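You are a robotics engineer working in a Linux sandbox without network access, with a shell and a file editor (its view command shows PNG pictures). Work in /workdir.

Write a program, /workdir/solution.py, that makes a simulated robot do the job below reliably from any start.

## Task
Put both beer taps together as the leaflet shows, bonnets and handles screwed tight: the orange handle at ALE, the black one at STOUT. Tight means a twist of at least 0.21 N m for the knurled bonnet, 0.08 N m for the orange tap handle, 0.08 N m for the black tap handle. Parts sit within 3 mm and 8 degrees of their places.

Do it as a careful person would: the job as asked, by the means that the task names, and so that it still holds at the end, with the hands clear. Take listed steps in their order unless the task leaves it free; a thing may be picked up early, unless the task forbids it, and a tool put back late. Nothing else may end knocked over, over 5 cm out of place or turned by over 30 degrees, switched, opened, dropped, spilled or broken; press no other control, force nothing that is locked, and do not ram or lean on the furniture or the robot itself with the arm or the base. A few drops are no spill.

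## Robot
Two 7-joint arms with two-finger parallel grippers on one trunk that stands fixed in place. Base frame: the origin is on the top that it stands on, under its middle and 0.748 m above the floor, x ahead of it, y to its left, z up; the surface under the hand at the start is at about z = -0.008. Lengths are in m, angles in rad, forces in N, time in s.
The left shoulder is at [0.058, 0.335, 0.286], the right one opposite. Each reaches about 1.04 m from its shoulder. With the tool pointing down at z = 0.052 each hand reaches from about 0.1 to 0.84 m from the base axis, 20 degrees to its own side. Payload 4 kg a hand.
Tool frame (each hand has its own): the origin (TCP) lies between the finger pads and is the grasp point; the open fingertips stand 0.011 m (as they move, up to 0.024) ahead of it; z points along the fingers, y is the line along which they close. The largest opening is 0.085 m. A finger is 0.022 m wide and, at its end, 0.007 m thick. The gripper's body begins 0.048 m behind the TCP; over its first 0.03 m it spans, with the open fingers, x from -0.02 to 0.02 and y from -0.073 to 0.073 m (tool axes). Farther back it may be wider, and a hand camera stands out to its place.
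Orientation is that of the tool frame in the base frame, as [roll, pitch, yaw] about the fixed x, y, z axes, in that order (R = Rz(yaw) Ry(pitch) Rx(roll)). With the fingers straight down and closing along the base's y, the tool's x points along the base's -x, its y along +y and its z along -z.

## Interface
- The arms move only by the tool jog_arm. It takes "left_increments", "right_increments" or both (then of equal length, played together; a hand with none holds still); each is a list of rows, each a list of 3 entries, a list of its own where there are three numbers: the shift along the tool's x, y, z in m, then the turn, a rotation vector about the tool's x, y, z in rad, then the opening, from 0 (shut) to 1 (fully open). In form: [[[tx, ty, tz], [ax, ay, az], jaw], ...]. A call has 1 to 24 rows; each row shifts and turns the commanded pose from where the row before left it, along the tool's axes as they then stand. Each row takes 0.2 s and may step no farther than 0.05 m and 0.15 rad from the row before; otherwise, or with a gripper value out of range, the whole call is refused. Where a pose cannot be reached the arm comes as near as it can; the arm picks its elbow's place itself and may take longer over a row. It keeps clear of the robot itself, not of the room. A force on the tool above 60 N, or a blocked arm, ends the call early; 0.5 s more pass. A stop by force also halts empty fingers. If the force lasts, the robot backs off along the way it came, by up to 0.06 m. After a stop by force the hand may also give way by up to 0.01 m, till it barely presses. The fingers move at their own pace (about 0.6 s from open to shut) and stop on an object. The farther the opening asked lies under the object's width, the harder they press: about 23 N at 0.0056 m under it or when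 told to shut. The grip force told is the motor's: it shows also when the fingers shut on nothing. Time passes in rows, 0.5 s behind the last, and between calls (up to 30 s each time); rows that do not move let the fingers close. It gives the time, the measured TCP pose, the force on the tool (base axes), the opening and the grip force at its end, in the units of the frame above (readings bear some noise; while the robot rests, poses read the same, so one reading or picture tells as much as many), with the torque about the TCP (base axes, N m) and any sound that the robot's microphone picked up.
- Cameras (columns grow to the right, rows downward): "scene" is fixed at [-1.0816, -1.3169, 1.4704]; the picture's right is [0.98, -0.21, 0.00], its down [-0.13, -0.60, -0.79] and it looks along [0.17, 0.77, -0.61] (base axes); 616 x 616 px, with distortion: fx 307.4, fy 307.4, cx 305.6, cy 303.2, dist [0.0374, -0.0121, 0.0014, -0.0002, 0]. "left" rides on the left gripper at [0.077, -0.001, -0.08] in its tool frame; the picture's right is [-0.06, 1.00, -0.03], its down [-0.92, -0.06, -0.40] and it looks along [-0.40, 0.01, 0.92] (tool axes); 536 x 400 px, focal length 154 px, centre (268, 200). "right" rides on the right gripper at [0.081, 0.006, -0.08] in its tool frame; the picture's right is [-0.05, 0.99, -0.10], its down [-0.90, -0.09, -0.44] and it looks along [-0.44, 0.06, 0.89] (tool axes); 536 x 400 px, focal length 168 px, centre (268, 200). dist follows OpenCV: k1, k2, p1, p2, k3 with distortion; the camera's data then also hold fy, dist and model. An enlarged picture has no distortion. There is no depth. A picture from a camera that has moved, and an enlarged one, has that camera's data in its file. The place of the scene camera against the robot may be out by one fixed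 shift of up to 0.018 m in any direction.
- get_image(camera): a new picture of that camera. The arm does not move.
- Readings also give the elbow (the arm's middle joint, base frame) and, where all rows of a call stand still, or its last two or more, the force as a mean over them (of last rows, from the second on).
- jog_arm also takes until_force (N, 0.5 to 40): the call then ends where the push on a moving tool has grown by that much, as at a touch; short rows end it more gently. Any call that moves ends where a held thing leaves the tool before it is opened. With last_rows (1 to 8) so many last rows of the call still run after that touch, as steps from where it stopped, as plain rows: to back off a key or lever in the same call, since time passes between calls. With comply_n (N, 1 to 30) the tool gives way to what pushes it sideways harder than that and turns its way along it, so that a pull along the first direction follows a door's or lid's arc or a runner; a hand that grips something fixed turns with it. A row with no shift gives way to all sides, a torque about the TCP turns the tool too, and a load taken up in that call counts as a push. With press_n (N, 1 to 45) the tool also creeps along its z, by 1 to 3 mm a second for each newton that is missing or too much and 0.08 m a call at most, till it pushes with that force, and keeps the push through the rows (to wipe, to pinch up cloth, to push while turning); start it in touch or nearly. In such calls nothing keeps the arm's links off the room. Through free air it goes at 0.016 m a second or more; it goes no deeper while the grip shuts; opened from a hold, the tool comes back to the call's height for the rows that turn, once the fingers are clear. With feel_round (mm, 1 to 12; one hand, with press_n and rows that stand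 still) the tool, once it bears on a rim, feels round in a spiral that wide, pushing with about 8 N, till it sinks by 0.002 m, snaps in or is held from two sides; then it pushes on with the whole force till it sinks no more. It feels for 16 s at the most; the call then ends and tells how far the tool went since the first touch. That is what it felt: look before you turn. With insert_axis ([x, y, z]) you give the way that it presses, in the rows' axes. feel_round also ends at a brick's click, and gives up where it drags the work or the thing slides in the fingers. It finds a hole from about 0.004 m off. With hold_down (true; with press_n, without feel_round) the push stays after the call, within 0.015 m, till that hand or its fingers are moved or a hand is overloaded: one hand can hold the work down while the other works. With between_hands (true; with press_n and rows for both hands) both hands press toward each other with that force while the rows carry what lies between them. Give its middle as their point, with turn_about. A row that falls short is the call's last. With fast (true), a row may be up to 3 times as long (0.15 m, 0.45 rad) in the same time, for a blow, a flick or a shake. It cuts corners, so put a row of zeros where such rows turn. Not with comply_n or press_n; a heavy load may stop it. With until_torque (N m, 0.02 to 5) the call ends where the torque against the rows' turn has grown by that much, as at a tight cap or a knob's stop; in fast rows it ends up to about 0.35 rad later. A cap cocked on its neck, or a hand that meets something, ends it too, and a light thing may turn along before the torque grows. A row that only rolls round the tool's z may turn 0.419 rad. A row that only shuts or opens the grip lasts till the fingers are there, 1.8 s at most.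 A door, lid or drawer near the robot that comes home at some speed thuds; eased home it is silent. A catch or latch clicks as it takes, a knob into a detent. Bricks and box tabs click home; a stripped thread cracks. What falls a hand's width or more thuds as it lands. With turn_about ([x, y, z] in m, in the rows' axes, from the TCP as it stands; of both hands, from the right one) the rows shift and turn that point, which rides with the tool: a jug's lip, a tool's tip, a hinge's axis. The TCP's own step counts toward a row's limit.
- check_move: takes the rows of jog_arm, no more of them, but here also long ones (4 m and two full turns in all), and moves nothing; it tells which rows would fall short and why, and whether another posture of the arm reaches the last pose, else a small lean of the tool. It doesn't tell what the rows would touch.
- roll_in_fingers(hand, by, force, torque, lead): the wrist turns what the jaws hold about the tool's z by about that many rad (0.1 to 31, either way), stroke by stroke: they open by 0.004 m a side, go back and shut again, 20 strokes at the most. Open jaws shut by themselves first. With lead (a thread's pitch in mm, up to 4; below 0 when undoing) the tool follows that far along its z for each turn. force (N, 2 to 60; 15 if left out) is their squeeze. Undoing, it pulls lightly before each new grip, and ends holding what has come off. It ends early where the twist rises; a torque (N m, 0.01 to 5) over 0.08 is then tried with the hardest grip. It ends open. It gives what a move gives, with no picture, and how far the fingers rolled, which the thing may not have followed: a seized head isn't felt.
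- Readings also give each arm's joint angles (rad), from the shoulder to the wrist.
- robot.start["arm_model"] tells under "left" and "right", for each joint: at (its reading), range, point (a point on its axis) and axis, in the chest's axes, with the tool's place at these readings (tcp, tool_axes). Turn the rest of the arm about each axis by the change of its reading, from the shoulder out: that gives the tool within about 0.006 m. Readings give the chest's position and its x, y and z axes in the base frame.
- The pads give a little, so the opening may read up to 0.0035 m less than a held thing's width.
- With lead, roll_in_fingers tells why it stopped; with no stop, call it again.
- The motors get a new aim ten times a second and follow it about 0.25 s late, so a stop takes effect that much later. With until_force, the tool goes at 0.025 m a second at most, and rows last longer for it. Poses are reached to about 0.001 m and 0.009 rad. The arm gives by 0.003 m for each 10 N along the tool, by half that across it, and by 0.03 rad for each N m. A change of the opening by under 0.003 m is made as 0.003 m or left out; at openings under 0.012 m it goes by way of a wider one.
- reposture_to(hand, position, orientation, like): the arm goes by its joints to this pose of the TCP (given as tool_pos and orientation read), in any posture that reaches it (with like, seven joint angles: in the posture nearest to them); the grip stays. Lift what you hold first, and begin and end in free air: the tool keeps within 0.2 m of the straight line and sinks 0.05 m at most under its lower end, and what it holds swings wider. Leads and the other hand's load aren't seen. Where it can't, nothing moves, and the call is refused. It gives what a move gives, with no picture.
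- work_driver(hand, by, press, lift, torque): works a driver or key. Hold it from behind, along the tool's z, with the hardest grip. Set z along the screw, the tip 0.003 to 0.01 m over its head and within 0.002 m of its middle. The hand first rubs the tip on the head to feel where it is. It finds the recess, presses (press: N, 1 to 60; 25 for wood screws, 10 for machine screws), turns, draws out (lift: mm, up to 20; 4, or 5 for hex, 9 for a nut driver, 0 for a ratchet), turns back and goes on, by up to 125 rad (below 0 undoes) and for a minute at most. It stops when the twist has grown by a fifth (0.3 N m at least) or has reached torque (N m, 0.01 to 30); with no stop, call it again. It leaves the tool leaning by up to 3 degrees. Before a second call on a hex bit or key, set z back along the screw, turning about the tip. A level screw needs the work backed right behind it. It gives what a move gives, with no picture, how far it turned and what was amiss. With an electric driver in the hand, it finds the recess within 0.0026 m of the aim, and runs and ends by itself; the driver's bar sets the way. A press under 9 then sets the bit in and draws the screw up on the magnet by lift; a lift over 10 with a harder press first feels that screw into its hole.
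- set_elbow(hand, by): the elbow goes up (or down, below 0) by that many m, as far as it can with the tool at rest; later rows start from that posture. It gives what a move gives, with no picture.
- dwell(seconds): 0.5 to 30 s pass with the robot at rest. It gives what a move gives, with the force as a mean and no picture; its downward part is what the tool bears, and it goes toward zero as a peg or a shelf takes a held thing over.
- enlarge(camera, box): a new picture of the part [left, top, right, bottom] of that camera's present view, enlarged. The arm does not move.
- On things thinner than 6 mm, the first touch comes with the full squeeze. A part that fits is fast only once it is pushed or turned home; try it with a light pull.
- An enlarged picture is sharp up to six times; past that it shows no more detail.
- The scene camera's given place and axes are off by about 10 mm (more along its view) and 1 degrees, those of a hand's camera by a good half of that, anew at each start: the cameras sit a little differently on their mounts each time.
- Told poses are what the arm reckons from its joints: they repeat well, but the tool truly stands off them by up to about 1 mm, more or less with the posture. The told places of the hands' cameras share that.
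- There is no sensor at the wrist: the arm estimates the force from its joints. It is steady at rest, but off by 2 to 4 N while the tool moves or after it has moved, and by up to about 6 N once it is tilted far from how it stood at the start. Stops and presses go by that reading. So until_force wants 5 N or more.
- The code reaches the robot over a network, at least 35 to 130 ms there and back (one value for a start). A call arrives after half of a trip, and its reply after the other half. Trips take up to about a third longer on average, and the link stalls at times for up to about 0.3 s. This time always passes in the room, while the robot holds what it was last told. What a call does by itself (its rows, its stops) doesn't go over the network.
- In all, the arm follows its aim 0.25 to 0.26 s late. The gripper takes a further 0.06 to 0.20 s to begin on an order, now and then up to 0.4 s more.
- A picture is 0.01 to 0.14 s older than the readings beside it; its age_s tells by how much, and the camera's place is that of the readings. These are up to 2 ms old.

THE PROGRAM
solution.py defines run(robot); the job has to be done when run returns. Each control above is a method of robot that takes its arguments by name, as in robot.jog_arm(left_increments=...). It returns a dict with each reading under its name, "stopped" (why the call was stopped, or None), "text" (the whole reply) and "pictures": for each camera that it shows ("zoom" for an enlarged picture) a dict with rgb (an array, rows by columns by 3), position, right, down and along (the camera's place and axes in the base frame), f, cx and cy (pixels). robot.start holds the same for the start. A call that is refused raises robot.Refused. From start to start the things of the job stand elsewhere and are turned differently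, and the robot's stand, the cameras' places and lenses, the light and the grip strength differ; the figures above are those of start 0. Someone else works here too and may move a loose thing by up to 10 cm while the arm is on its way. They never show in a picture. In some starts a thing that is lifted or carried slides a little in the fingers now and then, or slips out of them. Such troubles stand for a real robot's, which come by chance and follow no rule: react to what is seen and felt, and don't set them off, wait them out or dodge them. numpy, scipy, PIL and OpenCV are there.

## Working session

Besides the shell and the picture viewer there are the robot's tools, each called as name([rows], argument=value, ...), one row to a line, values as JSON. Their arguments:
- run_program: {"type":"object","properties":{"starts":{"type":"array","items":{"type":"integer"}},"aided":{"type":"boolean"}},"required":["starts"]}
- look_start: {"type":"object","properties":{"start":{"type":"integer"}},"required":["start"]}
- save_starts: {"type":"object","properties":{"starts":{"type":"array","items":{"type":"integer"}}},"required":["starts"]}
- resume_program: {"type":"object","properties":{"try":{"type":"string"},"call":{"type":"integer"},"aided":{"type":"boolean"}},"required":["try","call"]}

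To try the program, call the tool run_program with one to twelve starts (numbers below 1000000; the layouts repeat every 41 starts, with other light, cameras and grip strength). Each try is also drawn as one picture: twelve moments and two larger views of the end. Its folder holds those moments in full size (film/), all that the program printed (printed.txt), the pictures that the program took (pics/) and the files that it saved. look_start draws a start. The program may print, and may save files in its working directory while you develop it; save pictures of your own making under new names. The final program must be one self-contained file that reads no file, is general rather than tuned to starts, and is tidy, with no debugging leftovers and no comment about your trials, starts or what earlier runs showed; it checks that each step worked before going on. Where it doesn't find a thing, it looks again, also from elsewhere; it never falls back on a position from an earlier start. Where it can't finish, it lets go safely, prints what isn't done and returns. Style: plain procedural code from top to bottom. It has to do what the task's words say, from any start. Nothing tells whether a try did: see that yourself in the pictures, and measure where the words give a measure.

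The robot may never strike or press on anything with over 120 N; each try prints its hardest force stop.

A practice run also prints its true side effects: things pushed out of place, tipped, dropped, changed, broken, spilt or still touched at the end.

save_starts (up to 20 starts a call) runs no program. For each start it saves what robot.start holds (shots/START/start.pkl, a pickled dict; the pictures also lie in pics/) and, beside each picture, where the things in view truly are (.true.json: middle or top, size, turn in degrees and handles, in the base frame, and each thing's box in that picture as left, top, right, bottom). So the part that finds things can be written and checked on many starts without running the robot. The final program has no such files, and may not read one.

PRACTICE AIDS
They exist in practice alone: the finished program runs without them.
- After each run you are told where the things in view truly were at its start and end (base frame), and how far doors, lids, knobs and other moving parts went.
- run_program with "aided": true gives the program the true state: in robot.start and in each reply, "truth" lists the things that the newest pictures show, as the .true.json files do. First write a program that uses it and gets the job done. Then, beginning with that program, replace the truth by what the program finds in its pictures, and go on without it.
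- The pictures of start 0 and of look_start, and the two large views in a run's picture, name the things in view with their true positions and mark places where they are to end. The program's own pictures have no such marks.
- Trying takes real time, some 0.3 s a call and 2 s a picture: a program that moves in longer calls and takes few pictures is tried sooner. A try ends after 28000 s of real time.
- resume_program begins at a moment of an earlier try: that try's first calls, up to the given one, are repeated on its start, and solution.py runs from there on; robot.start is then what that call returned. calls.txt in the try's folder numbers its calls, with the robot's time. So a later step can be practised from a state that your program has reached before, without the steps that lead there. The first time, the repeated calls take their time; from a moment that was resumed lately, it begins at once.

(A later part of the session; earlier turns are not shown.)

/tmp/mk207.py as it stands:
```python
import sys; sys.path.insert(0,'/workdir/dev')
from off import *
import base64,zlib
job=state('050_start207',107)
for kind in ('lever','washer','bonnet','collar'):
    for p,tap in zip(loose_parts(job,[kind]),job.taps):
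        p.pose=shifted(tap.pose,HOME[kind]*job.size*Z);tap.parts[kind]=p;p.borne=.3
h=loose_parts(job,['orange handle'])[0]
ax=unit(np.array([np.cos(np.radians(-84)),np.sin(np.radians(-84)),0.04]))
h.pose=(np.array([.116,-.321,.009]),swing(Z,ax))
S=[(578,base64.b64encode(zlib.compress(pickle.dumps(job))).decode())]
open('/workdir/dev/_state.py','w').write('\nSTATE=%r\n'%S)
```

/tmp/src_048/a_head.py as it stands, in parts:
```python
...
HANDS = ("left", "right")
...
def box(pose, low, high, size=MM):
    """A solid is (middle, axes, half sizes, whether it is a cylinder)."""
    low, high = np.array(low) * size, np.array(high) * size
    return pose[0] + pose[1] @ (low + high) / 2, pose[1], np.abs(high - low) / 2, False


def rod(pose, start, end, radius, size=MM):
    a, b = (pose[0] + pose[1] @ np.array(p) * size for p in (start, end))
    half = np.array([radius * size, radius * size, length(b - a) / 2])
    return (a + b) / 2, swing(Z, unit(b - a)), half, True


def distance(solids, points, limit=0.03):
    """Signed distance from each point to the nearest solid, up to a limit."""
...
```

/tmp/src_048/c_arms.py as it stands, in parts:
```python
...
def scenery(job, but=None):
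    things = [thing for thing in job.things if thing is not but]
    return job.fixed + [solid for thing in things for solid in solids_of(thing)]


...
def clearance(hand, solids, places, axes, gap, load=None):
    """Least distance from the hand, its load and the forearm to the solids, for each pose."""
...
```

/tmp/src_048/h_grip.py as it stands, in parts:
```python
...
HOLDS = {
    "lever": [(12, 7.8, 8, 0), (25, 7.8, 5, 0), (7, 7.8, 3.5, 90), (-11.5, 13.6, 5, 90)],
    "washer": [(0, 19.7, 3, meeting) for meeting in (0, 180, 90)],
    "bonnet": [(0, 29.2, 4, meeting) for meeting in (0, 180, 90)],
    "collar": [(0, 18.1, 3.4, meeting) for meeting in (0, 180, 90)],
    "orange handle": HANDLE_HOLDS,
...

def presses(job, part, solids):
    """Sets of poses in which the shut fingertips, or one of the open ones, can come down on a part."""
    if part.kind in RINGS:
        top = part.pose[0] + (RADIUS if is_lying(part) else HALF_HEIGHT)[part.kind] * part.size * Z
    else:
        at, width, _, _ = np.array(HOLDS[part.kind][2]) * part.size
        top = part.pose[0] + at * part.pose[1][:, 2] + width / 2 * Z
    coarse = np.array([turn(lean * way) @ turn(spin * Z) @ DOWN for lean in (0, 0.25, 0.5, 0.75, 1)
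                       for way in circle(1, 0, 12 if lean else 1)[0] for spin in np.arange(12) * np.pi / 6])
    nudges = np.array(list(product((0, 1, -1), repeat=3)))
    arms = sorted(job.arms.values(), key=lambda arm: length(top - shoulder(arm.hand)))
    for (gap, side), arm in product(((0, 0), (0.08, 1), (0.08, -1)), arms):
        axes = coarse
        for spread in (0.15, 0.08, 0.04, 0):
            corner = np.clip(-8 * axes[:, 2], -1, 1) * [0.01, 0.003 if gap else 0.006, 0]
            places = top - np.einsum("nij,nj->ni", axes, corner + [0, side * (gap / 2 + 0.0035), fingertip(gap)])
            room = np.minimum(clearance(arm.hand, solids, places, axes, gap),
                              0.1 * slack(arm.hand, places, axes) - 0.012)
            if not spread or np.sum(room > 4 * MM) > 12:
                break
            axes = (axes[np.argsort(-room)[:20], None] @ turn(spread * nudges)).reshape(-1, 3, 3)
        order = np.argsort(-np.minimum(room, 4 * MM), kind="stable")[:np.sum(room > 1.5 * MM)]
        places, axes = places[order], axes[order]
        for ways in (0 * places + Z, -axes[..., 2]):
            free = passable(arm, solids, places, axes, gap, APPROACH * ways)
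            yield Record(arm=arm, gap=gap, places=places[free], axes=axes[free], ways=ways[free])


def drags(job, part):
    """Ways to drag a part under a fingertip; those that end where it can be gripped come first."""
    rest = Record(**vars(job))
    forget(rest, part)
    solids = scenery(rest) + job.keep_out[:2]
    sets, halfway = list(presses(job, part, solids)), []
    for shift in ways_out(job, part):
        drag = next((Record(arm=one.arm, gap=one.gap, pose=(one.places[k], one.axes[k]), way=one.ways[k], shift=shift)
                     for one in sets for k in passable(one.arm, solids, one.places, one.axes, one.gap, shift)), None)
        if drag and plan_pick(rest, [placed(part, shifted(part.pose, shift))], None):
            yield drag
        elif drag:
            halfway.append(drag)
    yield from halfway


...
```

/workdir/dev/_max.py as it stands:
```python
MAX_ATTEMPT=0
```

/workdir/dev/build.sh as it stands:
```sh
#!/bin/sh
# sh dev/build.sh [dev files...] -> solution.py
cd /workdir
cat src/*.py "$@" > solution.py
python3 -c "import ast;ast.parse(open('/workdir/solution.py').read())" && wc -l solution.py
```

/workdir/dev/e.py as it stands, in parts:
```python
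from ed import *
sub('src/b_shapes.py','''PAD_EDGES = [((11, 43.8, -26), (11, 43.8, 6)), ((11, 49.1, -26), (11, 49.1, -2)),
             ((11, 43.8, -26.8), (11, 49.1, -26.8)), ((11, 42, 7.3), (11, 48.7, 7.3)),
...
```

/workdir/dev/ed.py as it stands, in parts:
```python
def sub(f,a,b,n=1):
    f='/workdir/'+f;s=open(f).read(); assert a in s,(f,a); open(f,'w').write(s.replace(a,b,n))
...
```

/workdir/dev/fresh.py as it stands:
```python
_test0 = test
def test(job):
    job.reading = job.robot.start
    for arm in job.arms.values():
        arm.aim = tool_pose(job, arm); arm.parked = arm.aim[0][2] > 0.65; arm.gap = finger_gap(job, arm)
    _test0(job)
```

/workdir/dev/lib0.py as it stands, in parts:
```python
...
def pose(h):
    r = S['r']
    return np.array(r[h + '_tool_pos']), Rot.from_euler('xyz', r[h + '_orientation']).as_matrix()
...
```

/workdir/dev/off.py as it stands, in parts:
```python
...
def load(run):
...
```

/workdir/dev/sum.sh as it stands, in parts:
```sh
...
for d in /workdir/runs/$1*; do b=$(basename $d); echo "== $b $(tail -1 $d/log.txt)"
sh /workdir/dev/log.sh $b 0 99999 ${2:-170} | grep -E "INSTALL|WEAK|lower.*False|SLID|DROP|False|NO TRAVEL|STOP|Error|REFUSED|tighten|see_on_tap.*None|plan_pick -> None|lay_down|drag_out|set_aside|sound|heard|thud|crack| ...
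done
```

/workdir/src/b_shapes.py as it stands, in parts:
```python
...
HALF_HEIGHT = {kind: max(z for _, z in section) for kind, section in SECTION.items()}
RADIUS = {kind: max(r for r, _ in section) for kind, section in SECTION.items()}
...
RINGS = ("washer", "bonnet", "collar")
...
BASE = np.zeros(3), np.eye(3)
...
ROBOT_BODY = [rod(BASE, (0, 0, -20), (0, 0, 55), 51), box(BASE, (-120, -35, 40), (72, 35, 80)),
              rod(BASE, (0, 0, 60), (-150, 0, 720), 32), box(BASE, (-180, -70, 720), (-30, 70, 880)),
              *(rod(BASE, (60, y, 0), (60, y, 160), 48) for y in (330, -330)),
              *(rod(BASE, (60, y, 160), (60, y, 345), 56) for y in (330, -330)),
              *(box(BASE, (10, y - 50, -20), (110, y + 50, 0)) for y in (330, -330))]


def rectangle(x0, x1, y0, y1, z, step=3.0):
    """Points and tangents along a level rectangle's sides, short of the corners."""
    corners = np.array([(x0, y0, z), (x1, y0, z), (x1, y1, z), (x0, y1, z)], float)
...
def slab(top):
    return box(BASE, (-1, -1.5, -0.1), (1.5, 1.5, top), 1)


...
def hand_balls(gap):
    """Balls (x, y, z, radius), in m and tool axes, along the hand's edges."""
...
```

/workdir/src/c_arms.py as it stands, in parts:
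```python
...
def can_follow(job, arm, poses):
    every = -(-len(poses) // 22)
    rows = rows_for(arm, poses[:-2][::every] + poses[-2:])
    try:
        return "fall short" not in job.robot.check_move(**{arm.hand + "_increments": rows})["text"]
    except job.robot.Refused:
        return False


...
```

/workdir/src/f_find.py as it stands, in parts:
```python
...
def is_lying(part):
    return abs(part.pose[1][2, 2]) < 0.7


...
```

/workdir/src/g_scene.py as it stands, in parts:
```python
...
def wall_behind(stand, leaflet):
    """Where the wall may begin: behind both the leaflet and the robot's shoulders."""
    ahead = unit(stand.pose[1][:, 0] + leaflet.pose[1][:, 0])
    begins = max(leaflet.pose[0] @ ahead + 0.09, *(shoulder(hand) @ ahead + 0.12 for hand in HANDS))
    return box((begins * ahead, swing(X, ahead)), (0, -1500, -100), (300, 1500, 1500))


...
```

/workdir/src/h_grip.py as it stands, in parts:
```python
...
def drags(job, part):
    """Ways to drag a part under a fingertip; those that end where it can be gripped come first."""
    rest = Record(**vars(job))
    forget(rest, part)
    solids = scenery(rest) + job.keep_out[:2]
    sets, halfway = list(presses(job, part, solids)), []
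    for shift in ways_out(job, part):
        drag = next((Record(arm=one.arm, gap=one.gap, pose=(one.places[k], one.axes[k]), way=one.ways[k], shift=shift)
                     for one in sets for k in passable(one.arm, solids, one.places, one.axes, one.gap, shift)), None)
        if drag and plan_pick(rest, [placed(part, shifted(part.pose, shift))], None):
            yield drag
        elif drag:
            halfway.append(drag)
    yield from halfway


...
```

```bash
cd /workdir && cat > /tmp/q15.py <<'E'
import sys,re; sys.path.insert(0,'/workdir/dev')
from off import *
D=pickle.load(open('runs/052_start207/probe.pkl','rb'))
from collections import Counter
print(Counter((d[0],re.sub(r'[\d.]+ (m|rad)','#',d[5].split('\n')[0])[:130]) for d in D).most_common(12))
for hand in HANDS:
    for lo in range(2,35,3):
        S=[d for d in D if d[0]==hand and lo<=d[4]*1000<lo+3 and 'row 1' not in d[5]]
        print(hand,lo,len(S),'ok',sum('fall short' not in d[5] for d in S))
E
python3 /tmp/q15.py; cut -c1-200 runs/052_start207/log.txt
```

```text
[(('right', 'every row is in reach'), 194), (('left', 'every row is in reach'), 163), (('left', "left hand would fall short: row 2 (row 2: the arm would meet the robot's body; short by # and #; no clear posture reaches the last"), 18), (('left', "left hand would fall short: row 1, 2 (row 1: the arm would meet the robot's body; short by # and #; another posture of the arm rea"), 15), (('right', 'right hand would fall short: row 1, 2 (row 1: joint 4 at its end (1 is at the shoulder); short by # and #; another posture of the '), 12), (('right', "right hand would fall short: row 1, 2 (row 1: the arm would meet the robot's body; short by # and #; another posture of the arm re"), 5), (('left', "left hand would fall short: row 1, 2 (row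 1: the arm would meet the robot's body; short by # and #; no clear posture reaches the l"), 5), (('left', 'left hand would fall short: row 1, 2 (row 1: the arm would meet the other arm; short by # and #; another posture of the arm reache'), 5), (('left', 'left hand would fall short: row 1 (row 1: joint 4 at its end (1 is at the shoulder); short by # and #; another posture of the arm '), 4), (('left', 'left hand would fall short: row 1, 2 (row 1: joint 4 at its end (1 is at the shoulder); short by # and #; another posture of the a'), 4), (('right', "right hand would fall short: row 1, 2 (row 1: the arm would meet the robot's body; short by # and #; no clear posture reaches the "), 3), (('right', 'right hand would fall short: row 1 (row 1: joint 4 at its end (1 is at the shoulder); short by # and #; another posture of the arm'), 3)]
left 2 23 ok 10
left 5 20 ok 17
left 8 9 ok 9
left 11 11 ok 11
left 14 16 ok 15
left 17 16 ok 16
left 20 11 ok 11
left 23 11 ok 11
left 26 64 ok 63
left 29 0 ok 0
left 32 0 ok 0
right 2 13 ok 12
right 5 14 ok 14
right 8 8 ok 7
right 11 14 ok 14
right 14 9 ok 9
right 17 17 ok 17
right 20 17 ok 17
right 23 11 ok 11
right 26 93 ok 93
right 29 0 ok 0
right 32 0 ok 0
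[580 932 cpu0]   . jog_arm {'right_increments': 22} p [0.2702, -0.2496, 0.1601] F [-1.2, -1.4, 0.2] M [0.21, -0.09, -0.02] gap 0.0 25.6 el0 | 
[580 932 cpu0] True
[582 951 cpu2]   . jog_arm {'right_increments': 10} p [0.3302, -0.22, 0.3896] F [-1.2, -0.1, 1.3] M [-0.01, -0.2, 0.05] gap 0.0 25.2 el1 | 
[583 953 cpu2]   . reposture_to {'hand': 'right', 'position': [0.31, -0.33, 0.7], 'like': [0.0, -0.402, 0.0, 1.075, -0.0, 1.683, -0.0], 'orientation': [3.142, -0.785, 0.0]} p [0.3096, -0.3305, 0.7001]
[584 956 cpu2]   . reposture_to {'hand': 'left', 'position': [0.33, 0.22, 0.39], 'like': [0.387, -0.054, -0.0, 1.645, 0.0, 1.55, 0.0], 'orientation': [3.142, 0.0, -0.387]} p [0.33, 0.2201, 0.3896] F [
[586 960 cpu2]   . jog_arm {'left_increments': 18} p [0.2696, -0.2496, 0.1601] F [1.2, 1.1, -0.1] M [-0.16, 0.3, 0.17] gap 0.0299 0.0 el5 | 
[586 960 cpu2] True
[586 960 cpu4] CHECKPOINT 586 end
```

```bash
cd /workdir && grep -n "keep_out" src/*.py && cat > /tmp/q16.py <<'E'
import sys,re; sys.path.insert(0,'/workdir/dev')
from off import *
D=pickle.load(open('runs/052_start207/probe.pkl','rb'))
for hand,p,ax,gap,room,text in sorted(D,key=lambda d:d[4]):
    if 'row 1' in text or (room>0.008 and 'fall short' not in text): continue
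    lo=clearance(hand,ROBOT_BODY[4:6],p[None],ax[None],gap)[0];up=clearance(hand,ROBOT_BODY[6:8],p[None],ax[None],gap)[0]
    balls=hand_balls(gap);d=distance(ROBOT_BODY[4:8],p+balls[:,:3]@ax.T)-balls[:,3];k=d.argmin()
    print(hand[0],'%.1f %.1f'%(lo*1000,up*1000),gap,'%.1f'%(d[k]*1000),(balls[k,:3]*1000).round(),'z%.0f'%((p+ax@balls[k,:3])[2]*1000),'NO' if 'fall short' in text else '')
E
python3 /tmp/q16.py
```

```text
src/c_arms.py:78:    return scenery(job, but) + job.keep_out + arm_solids(job, job.arms[OTHER[arm.hand]])
src/g_scene.py:45:    middle, axes, half, is_round = job.keep_out[1]
src/g_scene.py:47:    job.keep_out[1] = middle + max(beyond, 0) * axes[:, 0], axes, half, is_round
src/g_scene.py:113:    job.keep_out = [slab(0.3), box(BASE, (600, -900, 0), (900, 900, 900))]
src/g_scene.py:124:    job.keep_out = [slab(0.13), wall_behind(label, leaflet)]
src/g_scene.py:134:    job.keep_out[0] = slab(job.table)
src/g_scene.py:135:    job.keep_out += solids_of(placed(leaflet, compose(leaflet.pose, (0.012 * (Z - X), BASE[1]))))
src/h_grip.py:62:    room = clearance(arm.hand, scenery(job) + job.keep_out, places, axes, 0.04)
src/h_grip.py:93:    solids = scenery(job, part) + job.keep_out
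src/h_grip.py:321:                  - distance(solids + job.keep_out[1:], column + shift, 0.1).sum())
src/h_grip.py:365:    solids = scenery(rest) + job.keep_out[:2]
src/y_job.py:8:                 keep_out=[], taps=[], failed_grips=[], looked_under=[], empty_places=[], wanted=None)
r 2.1 26.0 0.08 2.1 [-9. 54.  6.] z59 
l 2.1 11.8 0.035 2.1 [-56. -20. -74.] z115 
l 8.4 2.1 0.0 2.1 [108.  22. -68.] z156 
r 2.2 26.0 0.08 2.2 [ -8. -66. -38.] z94 
l 2.2 26.0 0.0 2.2 [ -8.  38. -42.] z68 NO
l 2.3 26.0 0.08 2.3 [11. 47. 13.] z80 NO
l 2.4 26.0 0.0 2.4 [  8.  56. -64.] z110 NO
r 2.5 26.0 0.0 2.5 [-11.  -7.  24.] z20 NO
l 2.5 26.0 0.035 2.5 [-11.  18.  23.] z37 NO
r 2.8 26.0 0.035 2.8 [ -5. -32.  16.] z42 
r 2.9 26.0 0.035 2.9 [-11.  18.  23.] z19 
l 3.4 2.9 0.0 3.4 [ -8.  56. -64.] z106 NO
l 3.0 26.0 0.035 3.0 [-16.  38. -15.] z77 NO
r 3.1 26.0 0.035 3.1 [  8.  44. -28.] z63 
l 3.2 26.0 0.08 3.2 [11. 40. 13.] z54 NO
l 3.2 26.0 0.0 3.2 [-11.   7.  24.] z30 NO
l 3.3 26.0 0.0 3.3 [11. -7. 24.] z36 NO
l 3.4 25.6 0.08 3.4 [-56.  20. -74.] z83 NO
r 3.5 26.0 0.08 3.5 [-11.  47.  13.] z60 
r 3.5 26.0 0.035 3.5 [  8.  44. -28.] z65 
r 3.6 26.0 0.035 3.6 [-56. -20. -74.] z106 
l 10.4 3.6 0.035 3.6 [108. -22. -68.] z156 
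l 3.6 8.2 0.08 3.6 [ -8.  63. -86.] z126 
l 3.8 26.0 0.08 3.8 [11. 47. 13.] z58 
l 3.9 7.9 0.0 3.9 [ -8. -56. -64.] z111 NO
l 4.0 26.0 0.0 4.0 [-11.   7.  24.] z28 NO
r 4.3 6.0 0.035 4.3 [108.  22. -68.] z148 
l 4.3 26.0 0.0 4.3 [11. -7. 24.] z21 NO
l 4.3 24.7 0.08 4.3 [-11. -47.  13.] z52 
r 4.4 26.0 0.08 4.4 [ -8.  66. -38.] z57 
r 4.5 26.0 0.08 4.5 [-11. -40.  13.] z36 
l 4.5 26.0 0.08 4.5 [-11.  47.  13.] z70 
l 4.5 11.4 0.08 4.5 [-56.  -7. -74.] z121 
l 5.4 4.5 0.0 4.5 [ -56.  -20. -116.] z158 
r 4.5 26.0 0.0 4.5 [-11.  -7.  24.] z25 
l 4.6 26.0 0.08 4.6 [108.  22. -68.] z67 
l 5.0 13.8 0.08 5.0 [-20.  60. -42.] z99 
l 5.2 26.0 0.035 5.2 [11. 24. 23.] z40 
r 5.4 26.0 0.035 5.4 [-11. -24.  23.] z12 
r 5.4 12.4 0.08 5.4 [108. -22. -68.] z135 
l 5.4 21.1 0.08 5.4 [ -8.  63. -86.] z121 NO
l 5.5 26.0 0.08 5.5 [ -8. -66. -38.] z49 
l 13.2 5.6 0.08 5.6 [ -56.   20. -116.] z158 
r 5.7 26.0 0.08 5.7 [ 11. -47.  13.] z56 
l 5.8 26.0 0.035 5.8 [  8. -60. -73.] z125 NO
l 6.6 5.9 0.035 5.9 [ -56.   20. -116.] z157 
l 6.0 26.0 0.035 6.0 [108. -22. -68.] z71 
l 6.0 26.0 0.035 6.0 [-11. -24.  23.] z35 
r 6.0 26.0 0.035 6.0 [ -6. -24.  23.] z46 
l 12.6 6.0 0.035 6.0 [108. -22. -68.] z155 
l 11.3 6.2 0.0 6.2 [108.  -7. -68.] z153 
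l 6.2 26.0 0.0 6.2 [-56.  20. -74.] z96 
r 6.3 26.0 0.0 6.3 [-11.   7.  24.] z31 
r 6.3 26.0 0.08 6.3 [ -6. -47.  13.] z64 
r 6.6 26.0 0.035 6.6 [-11. -24.  23.] z43 
l 6.8 26.0 0.035 6.8 [-11.  18.  23.] z9 
r 6.8 26.0 0.0 6.8 [-11.   7.  24.] z24 
r 6.8 26.0 0.08 6.8 [-11. -47.  13.] z49 
l 7.0 25.0 0.08 7.0 [ -8.  66. -38.] z85 
l 7.0 7.5 0.035 7.0 [-56.  20. -74.] z115 
l 7.0 26.0 0.0 7.0 [ -8. -56. -64.] z98 
l 8.3 7.1 0.0 8.3 [ -8.  56. -64.] z96 
r 8.3 7.4 0.035 7.4 [108.   7. -68.] z155 
l 7.6 26.0 0.08 7.6 [-11. -47.  13.] z59 
r 8.9 7.7 0.08 7.7 [108.  22. -68.] z149 
r 7.7 26.0 0.0 7.7 [11.  7. 24.] z23 
r 7.8 26.0 0.0 7.8 [-11.   7.  24.] z25 
l 7.9 16.4 0.0 7.9 [ -8.  56. -64.] z109 
r 7.9 26.0 0.0 7.9 [ -8. -38. -42.] z70 
l 8.0 26.0 0.0 8.0 [  8.  56. -64.] z98 NO
r 8.9 26.0 0.08 8.9 [ 11. -40.  13.] z52 NO
l 14.6 26.0 0.0 14.6 [-9. 14. 17.] z22 NO
l 26.0 26.0 0.0 23.0 [  8.  26. -27.] z69 NO
```

```bash
cd /workdir && python3 - <<'E'
import sys; sys.path.insert(0,'dev')
from ed import *
sub('src/b_shapes.py','''              *(box(BASE, (10, y - 50, -20), (110, y + 50, 0)) for y in (330, -330))]
''','''              *(box(BASE, (10, y - 50, -20), (110, y + 50, 0)) for y in (330, -330))]

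# The room round the arms' columns into which the robot won't take a hand.
COLUMN_GUARDS = [rod(BASE, (60, y, 0), (60, y, 150), 54) for y in (330, -330)]
''')
sub('src/g_scene.py','job.keep_out = [slab(0.13), wall_behind(label, leaflet)]','job.keep_out = [slab(0.13), wall_behind(label, leaflet), *COLUMN_GUARDS]')
sub('src/h_grip.py','solids = scenery(rest) + job.keep_out[:2]','solids = scenery(rest) + job.keep_out[:2] + COLUMN_GUARDS')
sub('src/h_grip.py','''            yield drag
        elif drag:''','''            yield drag
            sets.append(sets.pop(0))
        elif drag:''')
E
sed -i 's/^S=\[(578/job.keep_out[2:2]=COLUMN_GUARDS\nS=[(578/' /tmp/mk207.py && python3 /tmp/mk207.py && echo "MAX_ATTEMPT=3" > dev/_max.py; sh dev/build.sh dev/spy.py dev/_state.py dev/full.py dev/fresh.py dev/one.py dev/_max.py
```

```text
2219 solution.py
```

resume_program(try="048_start207", call=578)

```text
start 207: the program ran to its end; ended at 986 s after 24 calls; force stops 0; side effects: none; picture: runs/053_start207/film.png
truly, at the start (base frame, m): tap lever middle [0.267, 0.329, 0.034], turned 99.0 degrees; bearing washer middle [0.205, 0.33, 0.025], turned -92.0 degrees; brass collar middle [0.338, 0.19, 0.002], turned -140.0 degrees; tap lever middle [0.405, -0.241, 0.034], turned 69.0 degrees; bearing washer middle [0.351, -0.21, 0.025], turned 66.0 degrees; brass collar middle [0.167, -0.195, 0.002], turned 90.0 degrees; knurled bonnet middle [0.232, 0.242, 0.023], turned 35.0 degrees; orange tap handle middle [0.328, -0.377, 0.018], turned -62.0 degrees; knurled bonnet middle [0.175, -0.278, 0.005], turned -141.0 degrees; black tap handle middle [0.416, 0.15, 0.009], turned 126.0 degrees; tap leaflet middle [0.606, -0.128, 0.136], turned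 -101.0 degrees; drying board middle [0.36, -0.273, 0.012], turned -110.0 degrees; drying board middle [0.243, 0.279, 0.012], turned -81.0 degrees
truly, at the end (base frame, m): knurled bonnet middle [0.299, 0.037, 0.088], turned 147.0 degrees; orange tap handle middle [0.116, -0.321, 0.009], turned -174.0 degrees; knurled bonnet middle [0.289, -0.081, 0.088], turned 15.0 degrees; black tap handle middle [0.416, 0.15, 0.009], turned 126.0 degrees; drying board middle [0.36, -0.273, 0.012], turned -110.0 degrees
RuntimeError: too many attempts
```

```bash
cd /workdir && cut -c1-230 runs/053_start207/log.txt | head -16
```

```text
[578 0 cpu0] CHECKPOINT 578 INSTALL ALE orange handle
[578 0 cpu1] > plan_pick  -> None 
[580 930 cpu1]   . jog_arm {'right_increments': 5} p [0.1888, -0.4444, 0.1158] F [0.0, -0.7, 0.3] M [-0.04, -0.14, -0.02] gap 0.0 25.7 el3 | 
[583 933 cpu2]   . jog_arm {'right_increments': 10} p [0.203, -0.2512, 0.1065] F [-0.2, -1.5, -0.2] M [0.06, 0.09, -0.08] gap 0.0 25.2 el1 | 
[584 933 cpu2] > inspect  right <orange handle p [ 115.8 -321.7    9.9] z [ 0.195 -0.98   0.04 ] yaw 11.0 size 1.013 score 0.61 seen 3.2> -> True 
[584 933 cpu3] > plan_pick  -> None 
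[584 933 cpu4] > plan_pick  -> None 
[584 933 cpu11] > drag_out  <orange handle p [ 115.8 -321.7    9.9] z [ 0.195 -0.98   0.04 ] yaw 11.0 size 1.013 score 0.61 seen 3.2> 0 -> False 
[584 933 cpu12] > plan_pick  -> None 
[584 933 cpu12] > set_aside  [1] -> False 
[584 933 cpu13] > plan_pick  -> None 
[584 933 cpu14] > plan_pick  -> None 
[586 946 cpu14]   . jog_arm {'right_increments': 5} p [0.2029, -0.2515, 0.1075] F [-0.6, -1.6, -0.4] M [0.12, -0.14, -0.04] gap 0.0 25.6 el1 | 
[589 949 cpu14]   . jog_arm {'right_increments': 9} p [0.1997, -0.4201, 0.1103] F [0.0, -0.2, 0.6] M [-0.11, -0.07, -0.04] gap 0.0 25.5 el0 | 
[590 949 cpu14] > inspect  right <orange handle p [ 116.  -321.9    9.9] z [ 0.196 -0.98   0.041] yaw 11.0 size 1.013 score 0.61 seen 3.2> -> True 
[590 949 cpu15] > plan_pick  -> None 
```

```bash
cd /workdir && python3 - <<'E'
import sys; sys.path.insert(0,'dev')
from ed import *
sub('src/h_grip.py','''def presses(job, part, solids):
    """Sets of poses in which the shut fingertips, or one of the open ones, can come down on a part."""
    if part.kind in RINGS:
        top = part.pose[0] + (RADIUS if is_lying(part) else HALF_HEIGHT)[part.kind] * part.size * Z
    else:
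        at, width, _, _ = np.array(HOLDS[part.kind][2]) * part.size
        top = part.pose[0] + at * part.pose[1][:, 2] + width / 2 * Z
''','''def press_spots(part):
    """Where a fingertip can bear on a part: its middle, then the ends of a long one."""
    if part.kind in RINGS:
        return [part.pose[0] + (RADIUS if is_lying(part) else HALF_HEIGHT)[part.kind] * part.size * Z]
    holds = np.array(HOLDS[part.kind])[[2, -1, 0]] * part.size
    return [part.pose[0] + at * part.pose[1][:, 2] + width / 2 * Z for at, width, _, _ in holds]


def presses(job, top, solids):
    """Sets of poses in which the shut fingertips, or one of the open ones, can come down on a spot."""
''')
sub('src/h_grip.py','''    sets, halfway = list(presses(job, part, solids)), []
''','''    sets = [one for top in press_spots(part) for one in presses(job, top, solids) if len(one.places)]
    halfway = []
''')
E
sh dev/build.sh dev/spy.py dev/_state.py dev/full.py dev/fresh.py dev/one.py dev/_max.py
```

```text
2223 solution.py
```

resume_program(try="048_start207", call=578)

```text
start 207: the program ran to its end; ended at 1347 s after 157 calls; force stops 0; side effects: none; picture: runs/054_start207/film.png
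truly, at the start (base frame, m): tap lever middle [0.267, 0.329, 0.034], turned 99.0 degrees; bearing washer middle [0.205, 0.33, 0.025], turned -92.0 degrees; brass collar middle [0.338, 0.19, 0.002], turned -140.0 degrees; tap lever middle [0.405, -0.241, 0.034], turned 69.0 degrees; bearing washer middle [0.351, -0.21, 0.025], turned 66.0 degrees; brass collar middle [0.167, -0.195, 0.002], turned 90.0 degrees; knurled bonnet middle [0.232, 0.242, 0.023], turned 35.0 degrees; orange tap handle middle [0.328, -0.377, 0.018], turned -62.0 degrees; knurled bonnet middle [0.175, -0.278, 0.005], turned -141.0 degrees; black tap handle middle [0.416, 0.15, 0.009], turned 126.0 degrees; tap leaflet middle [0.606, -0.128, 0.136], turned -101.0 degrees; drying board middle [0.36, -0.273, 0.012], turned -110.0 degrees; drying board middle [0.243, 0.279, 0.012], turned -81.0 degrees
truly, at the end (base frame, m): brass collar middle [0.29, -0.081, 0.102], turned 166.0 degrees; brass collar middle [0.299, 0.036, 0.102], turned 106.0 degrees; knurled bonnet middle [0.299, 0.037, 0.088], turned 147.0 degrees; orange tap handle middle [0.299, 0.036, 0.161], turned 176.0 degrees; knurled bonnet middle [0.289, -0.081, 0.088], turned 15.0 degrees; black tap handle middle [0.416, 0.15, 0.009], turned 126.0 degrees; drying board middle [0.36, -0.273, 0.012], turned -110.0 degrees; tap leaflet middle [0.606, -0.128, 0.136], turned -101.0 degrees
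ALE is put together.
  The bonnet is tight: it bore 0.30 N m.
  The orange handle is tight: it bore 0.18 N m.
Not done at STOUT: handle.
  The bonnet is tight: it bore 0.30 N m.
```

```bash
cd /workdir; cp -r src /tmp/src_054; grep -v "^\[[0-9]* [0-9]* cpu[0-9]*\]   \. \|^      " runs/054_start207/log.txt | cut -c1-220 | head -60; grep "press_n': 7" runs/054_start207/log.txt | cut -c1-330
```

```text
[578 0 cpu0] CHECKPOINT 578 INSTALL ALE orange handle
[578 0 cpu1] > plan_pick  -> None 
[584 932 cpu2] > inspect  right <orange handle p [ 115.9 -321.9    9.8] z [ 0.195 -0.98   0.039] yaw 11.0 size 1.013 score 0.61 seen 3.2> -> True 
[584 932 cpu3] > plan_pick  -> None 
[584 932 cpu4] > plan_pick  -> None 
[584 932 cpu18] > plan_pick  -> left <orange handle p [ 170.9 -226.6    9.8] z [ 0.195 -0.98   0.039] yaw 11.0 size 1.013 score 0.61 seen 3.2> <grip p [ 168. -214.   26.] z [ 0.01 -0.04 -1.  ] gap 35 cost 0.38> 
[612 997 cpu26] > find_parts  [3] -> None 
[612 997 cpu26] > drag_out  <orange handle p [ 115.9 -321.9    9.8] z [ 0.195 -0.98   0.039] yaw 11.0 size 1.013 score 0.61 seen 3.2> 0 -> True 
[612 997 cpu27] > plan_pick  -> None 
[612 997 cpu28] > plan_pick  -> None 
[620 1015 cpu29] > inspect  right <orange handle p [ 116.6 -317.6   10.1] z [ 0.203 -0.978  0.044] yaw 11.5 size 1.013 score 0.61 seen 3.2> -> True 
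[620 1015 cpu30] > plan_pick  -> None 
[620 1015 cpu31] > plan_pick  -> None 
[620 1015 cpu46] > plan_pick  -> left <orange handle p [ 171.6 -222.4   10.1] z [ 0.203 -0.978  0.044] yaw 11.5 size 1.013 score 0.61 seen 3.2> <grip p [ 169. -210.   26.] z [ 0.01 -0.04 -1.  ] gap 35 cost 0.39> 
[620 1015 cpu46] > plan_pick  -> left <orange handle p [ 211.9 -262.6   10.1] z [ 0.203 -0.978  0.044] yaw 11.5 size 1.013 score 0.61 seen 3.2> <grip p [ 209. -250.   26.] z [ 0.01 -0.04 -1.  ] gap 35 cost 0.39> 
[647 1071 cpu61] > find_parts  [3] -> None 
[647 1071 cpu61] > drag_out  <orange handle p [ 116.6 -317.6   10.1] z [ 0.203 -0.978  0.044] yaw 11.5 size 1.013 score 0.61 seen 3.2> 1 -> True 
[647 1071 cpu62] > plan_pick  -> left <orange handle p [ 130.9 -306.2   10. ] z [ 0.215 -0.976  0.04 ] yaw 12.4 size 1.013 score 0.63 seen 3.3> <grip p [ 121. -260.   25.] z [ 0.06 -0.29 -0.95] gap 33 cost 3.10> 
[659 1105 cpu62] > inspect  left <orange handle p [ 130.4 -304.9   10. ] z [ 0.212 -0.976  0.039] yaw 12.3 size 1.013 score 0.63 seen 3.3> -> True 
[659 1105 cpu63] > plan_pick  -> left <orange handle p [ 130.4 -304.9   10. ] z [ 0.212 -0.976  0.039] yaw 12.3 size 1.013 score 0.63 seen 3.3> <grip p [ 120. -258.   25.] z [ 0.06 -0.29 -0.96] gap 33 cost 2.91> 
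[663 1114 cpu64]    fit grasp orange handle moved [ 2.  -0.1 -0. ] turn [-0.   1.1 -0.1] score 0.57 seen 1.00
[668 1122 cpu64] > grasp  -> True 
[670 1124 cpu65] > fit_load  -> <orange handle p [ 126.2 -286.9   61.6] z [ 0.225 -0.974  0.013] yaw 13.0 size 1.015 score 0.58 seen 0.8> moved [ 1.   0.3 -0.2] turn 1
[670 1124 cpu65] > pick  -> True 
[676 1141 cpu66] > fit_load  -> <orange handle p [330.3   1.1 377.6] z [-0.008 -0.826  0.564] yaw -0.7 size 1.011 score 0.57 seen 0.8> moved [ 1.3 -0.   0.9] turn 2
[680 1149 cpu67]    fit grasp orange handle moved [-1.7  3.   0. ] turn [-0.7  1.2  0. ] score 0.48 seen 0.91
[685 1156 cpu67] > grasp  -> True 
[690 1167 cpu67] > hand_over  left ALE -> True 
[694 1176 cpu68] > fit_load  -> <orange handle p [298.4  36.3 211.3] z [ 0.003 -0.017  1.   ] yaw -135.4 size 1.019 score 0.58 seen 0.9> moved [ 0.2  0.4 -1.1] turn 1
[694 1176 cpu69]    fit line_up lever moved [-0.5 -0.1  0. ] score 0.43 seen 0.40 
[694 1176 cpu69]    fit line_up bonnet moved [-0.3 -0.2  0. ] score 0.51 seen 0.80 
[698 1183 cpu69] > line_up  right ALE [0. 0. 0.] -> True ('<orange handle p [ 0.1  0.4 47.5] z [-0.018 -0.012 -1.   ] yaw -14.6 size 1.013 score 0.48 seen 0.9>', 'rise 16.8')
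[699 1186 cpu69] > lower  right ALE -> True 
[702 1204 cpu69] > put_on  right ALE -> True 
[710 1212 cpu70] > see_on_tap  right ALE orange handle -> <orange handle p [299.7  35.3 166.4] z [-0.     0.002  1.   ] yaw -5.0 size 1.013 score 0.56 seen 2.0> rise 4.9 off [ 0.4 -0.7]
[715 1224 cpu70]    fit grasp orange handle moved [-0.   0.8  0. ] turn [-0.2  0.2  0. ] score 0.61 seen 1.00
[717 1229 cpu70] > grasp  -> True 
[719 1288 cpu70] > roll_part  right 10 0.13 -> None 10.001
[720 1329 cpu71] > roll_part  right 10 0.13 -> the twist at the wrist rose to the torque asked for 6.336
[725 1335 cpu71] > tighten  right -> 0.18 [0.18, 0.21] grip 32
[733 1343 cpu72] > see_on_tap  right ALE orange handle -> <orange handle p [299.3  35.9 161.8] z [-0.004 -0.002  1.   ] yaw -5.0 size 1.013 score 0.54 seen 2.0> rise 0.3 off [-0.  -0.2]
[735 1347 cpu72] CHECKPOINT 735 end
[591 972 cpu19]   . jog_arm {'right_increments': 23, 'press_n': 7, 'insert_axis': [0.421, -0.729, 0.54]} p [0.1779, -0.187, 0.0259] F [-0.9, -2.3, 2.4] M [-0.12, -0.46, -0.26] gap 0.0 24.9 el23 | 
[626 1054 cpu47]   . jog_arm {'right_increments': 23, 'press_n': 7, 'insert_axis': [0.0, -0.682, 0.732]} p [0.2075, -0.2128, 0.0166] F [-5.2, -3.6, 4.8] M [0.0, -0.34, 0.09] gap 0.0 24.9 el3 | 
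```

```bash
cd /workdir; sh dev/build.sh dev/spy.py dev/full.py
```

```text
2211 solution.py
```

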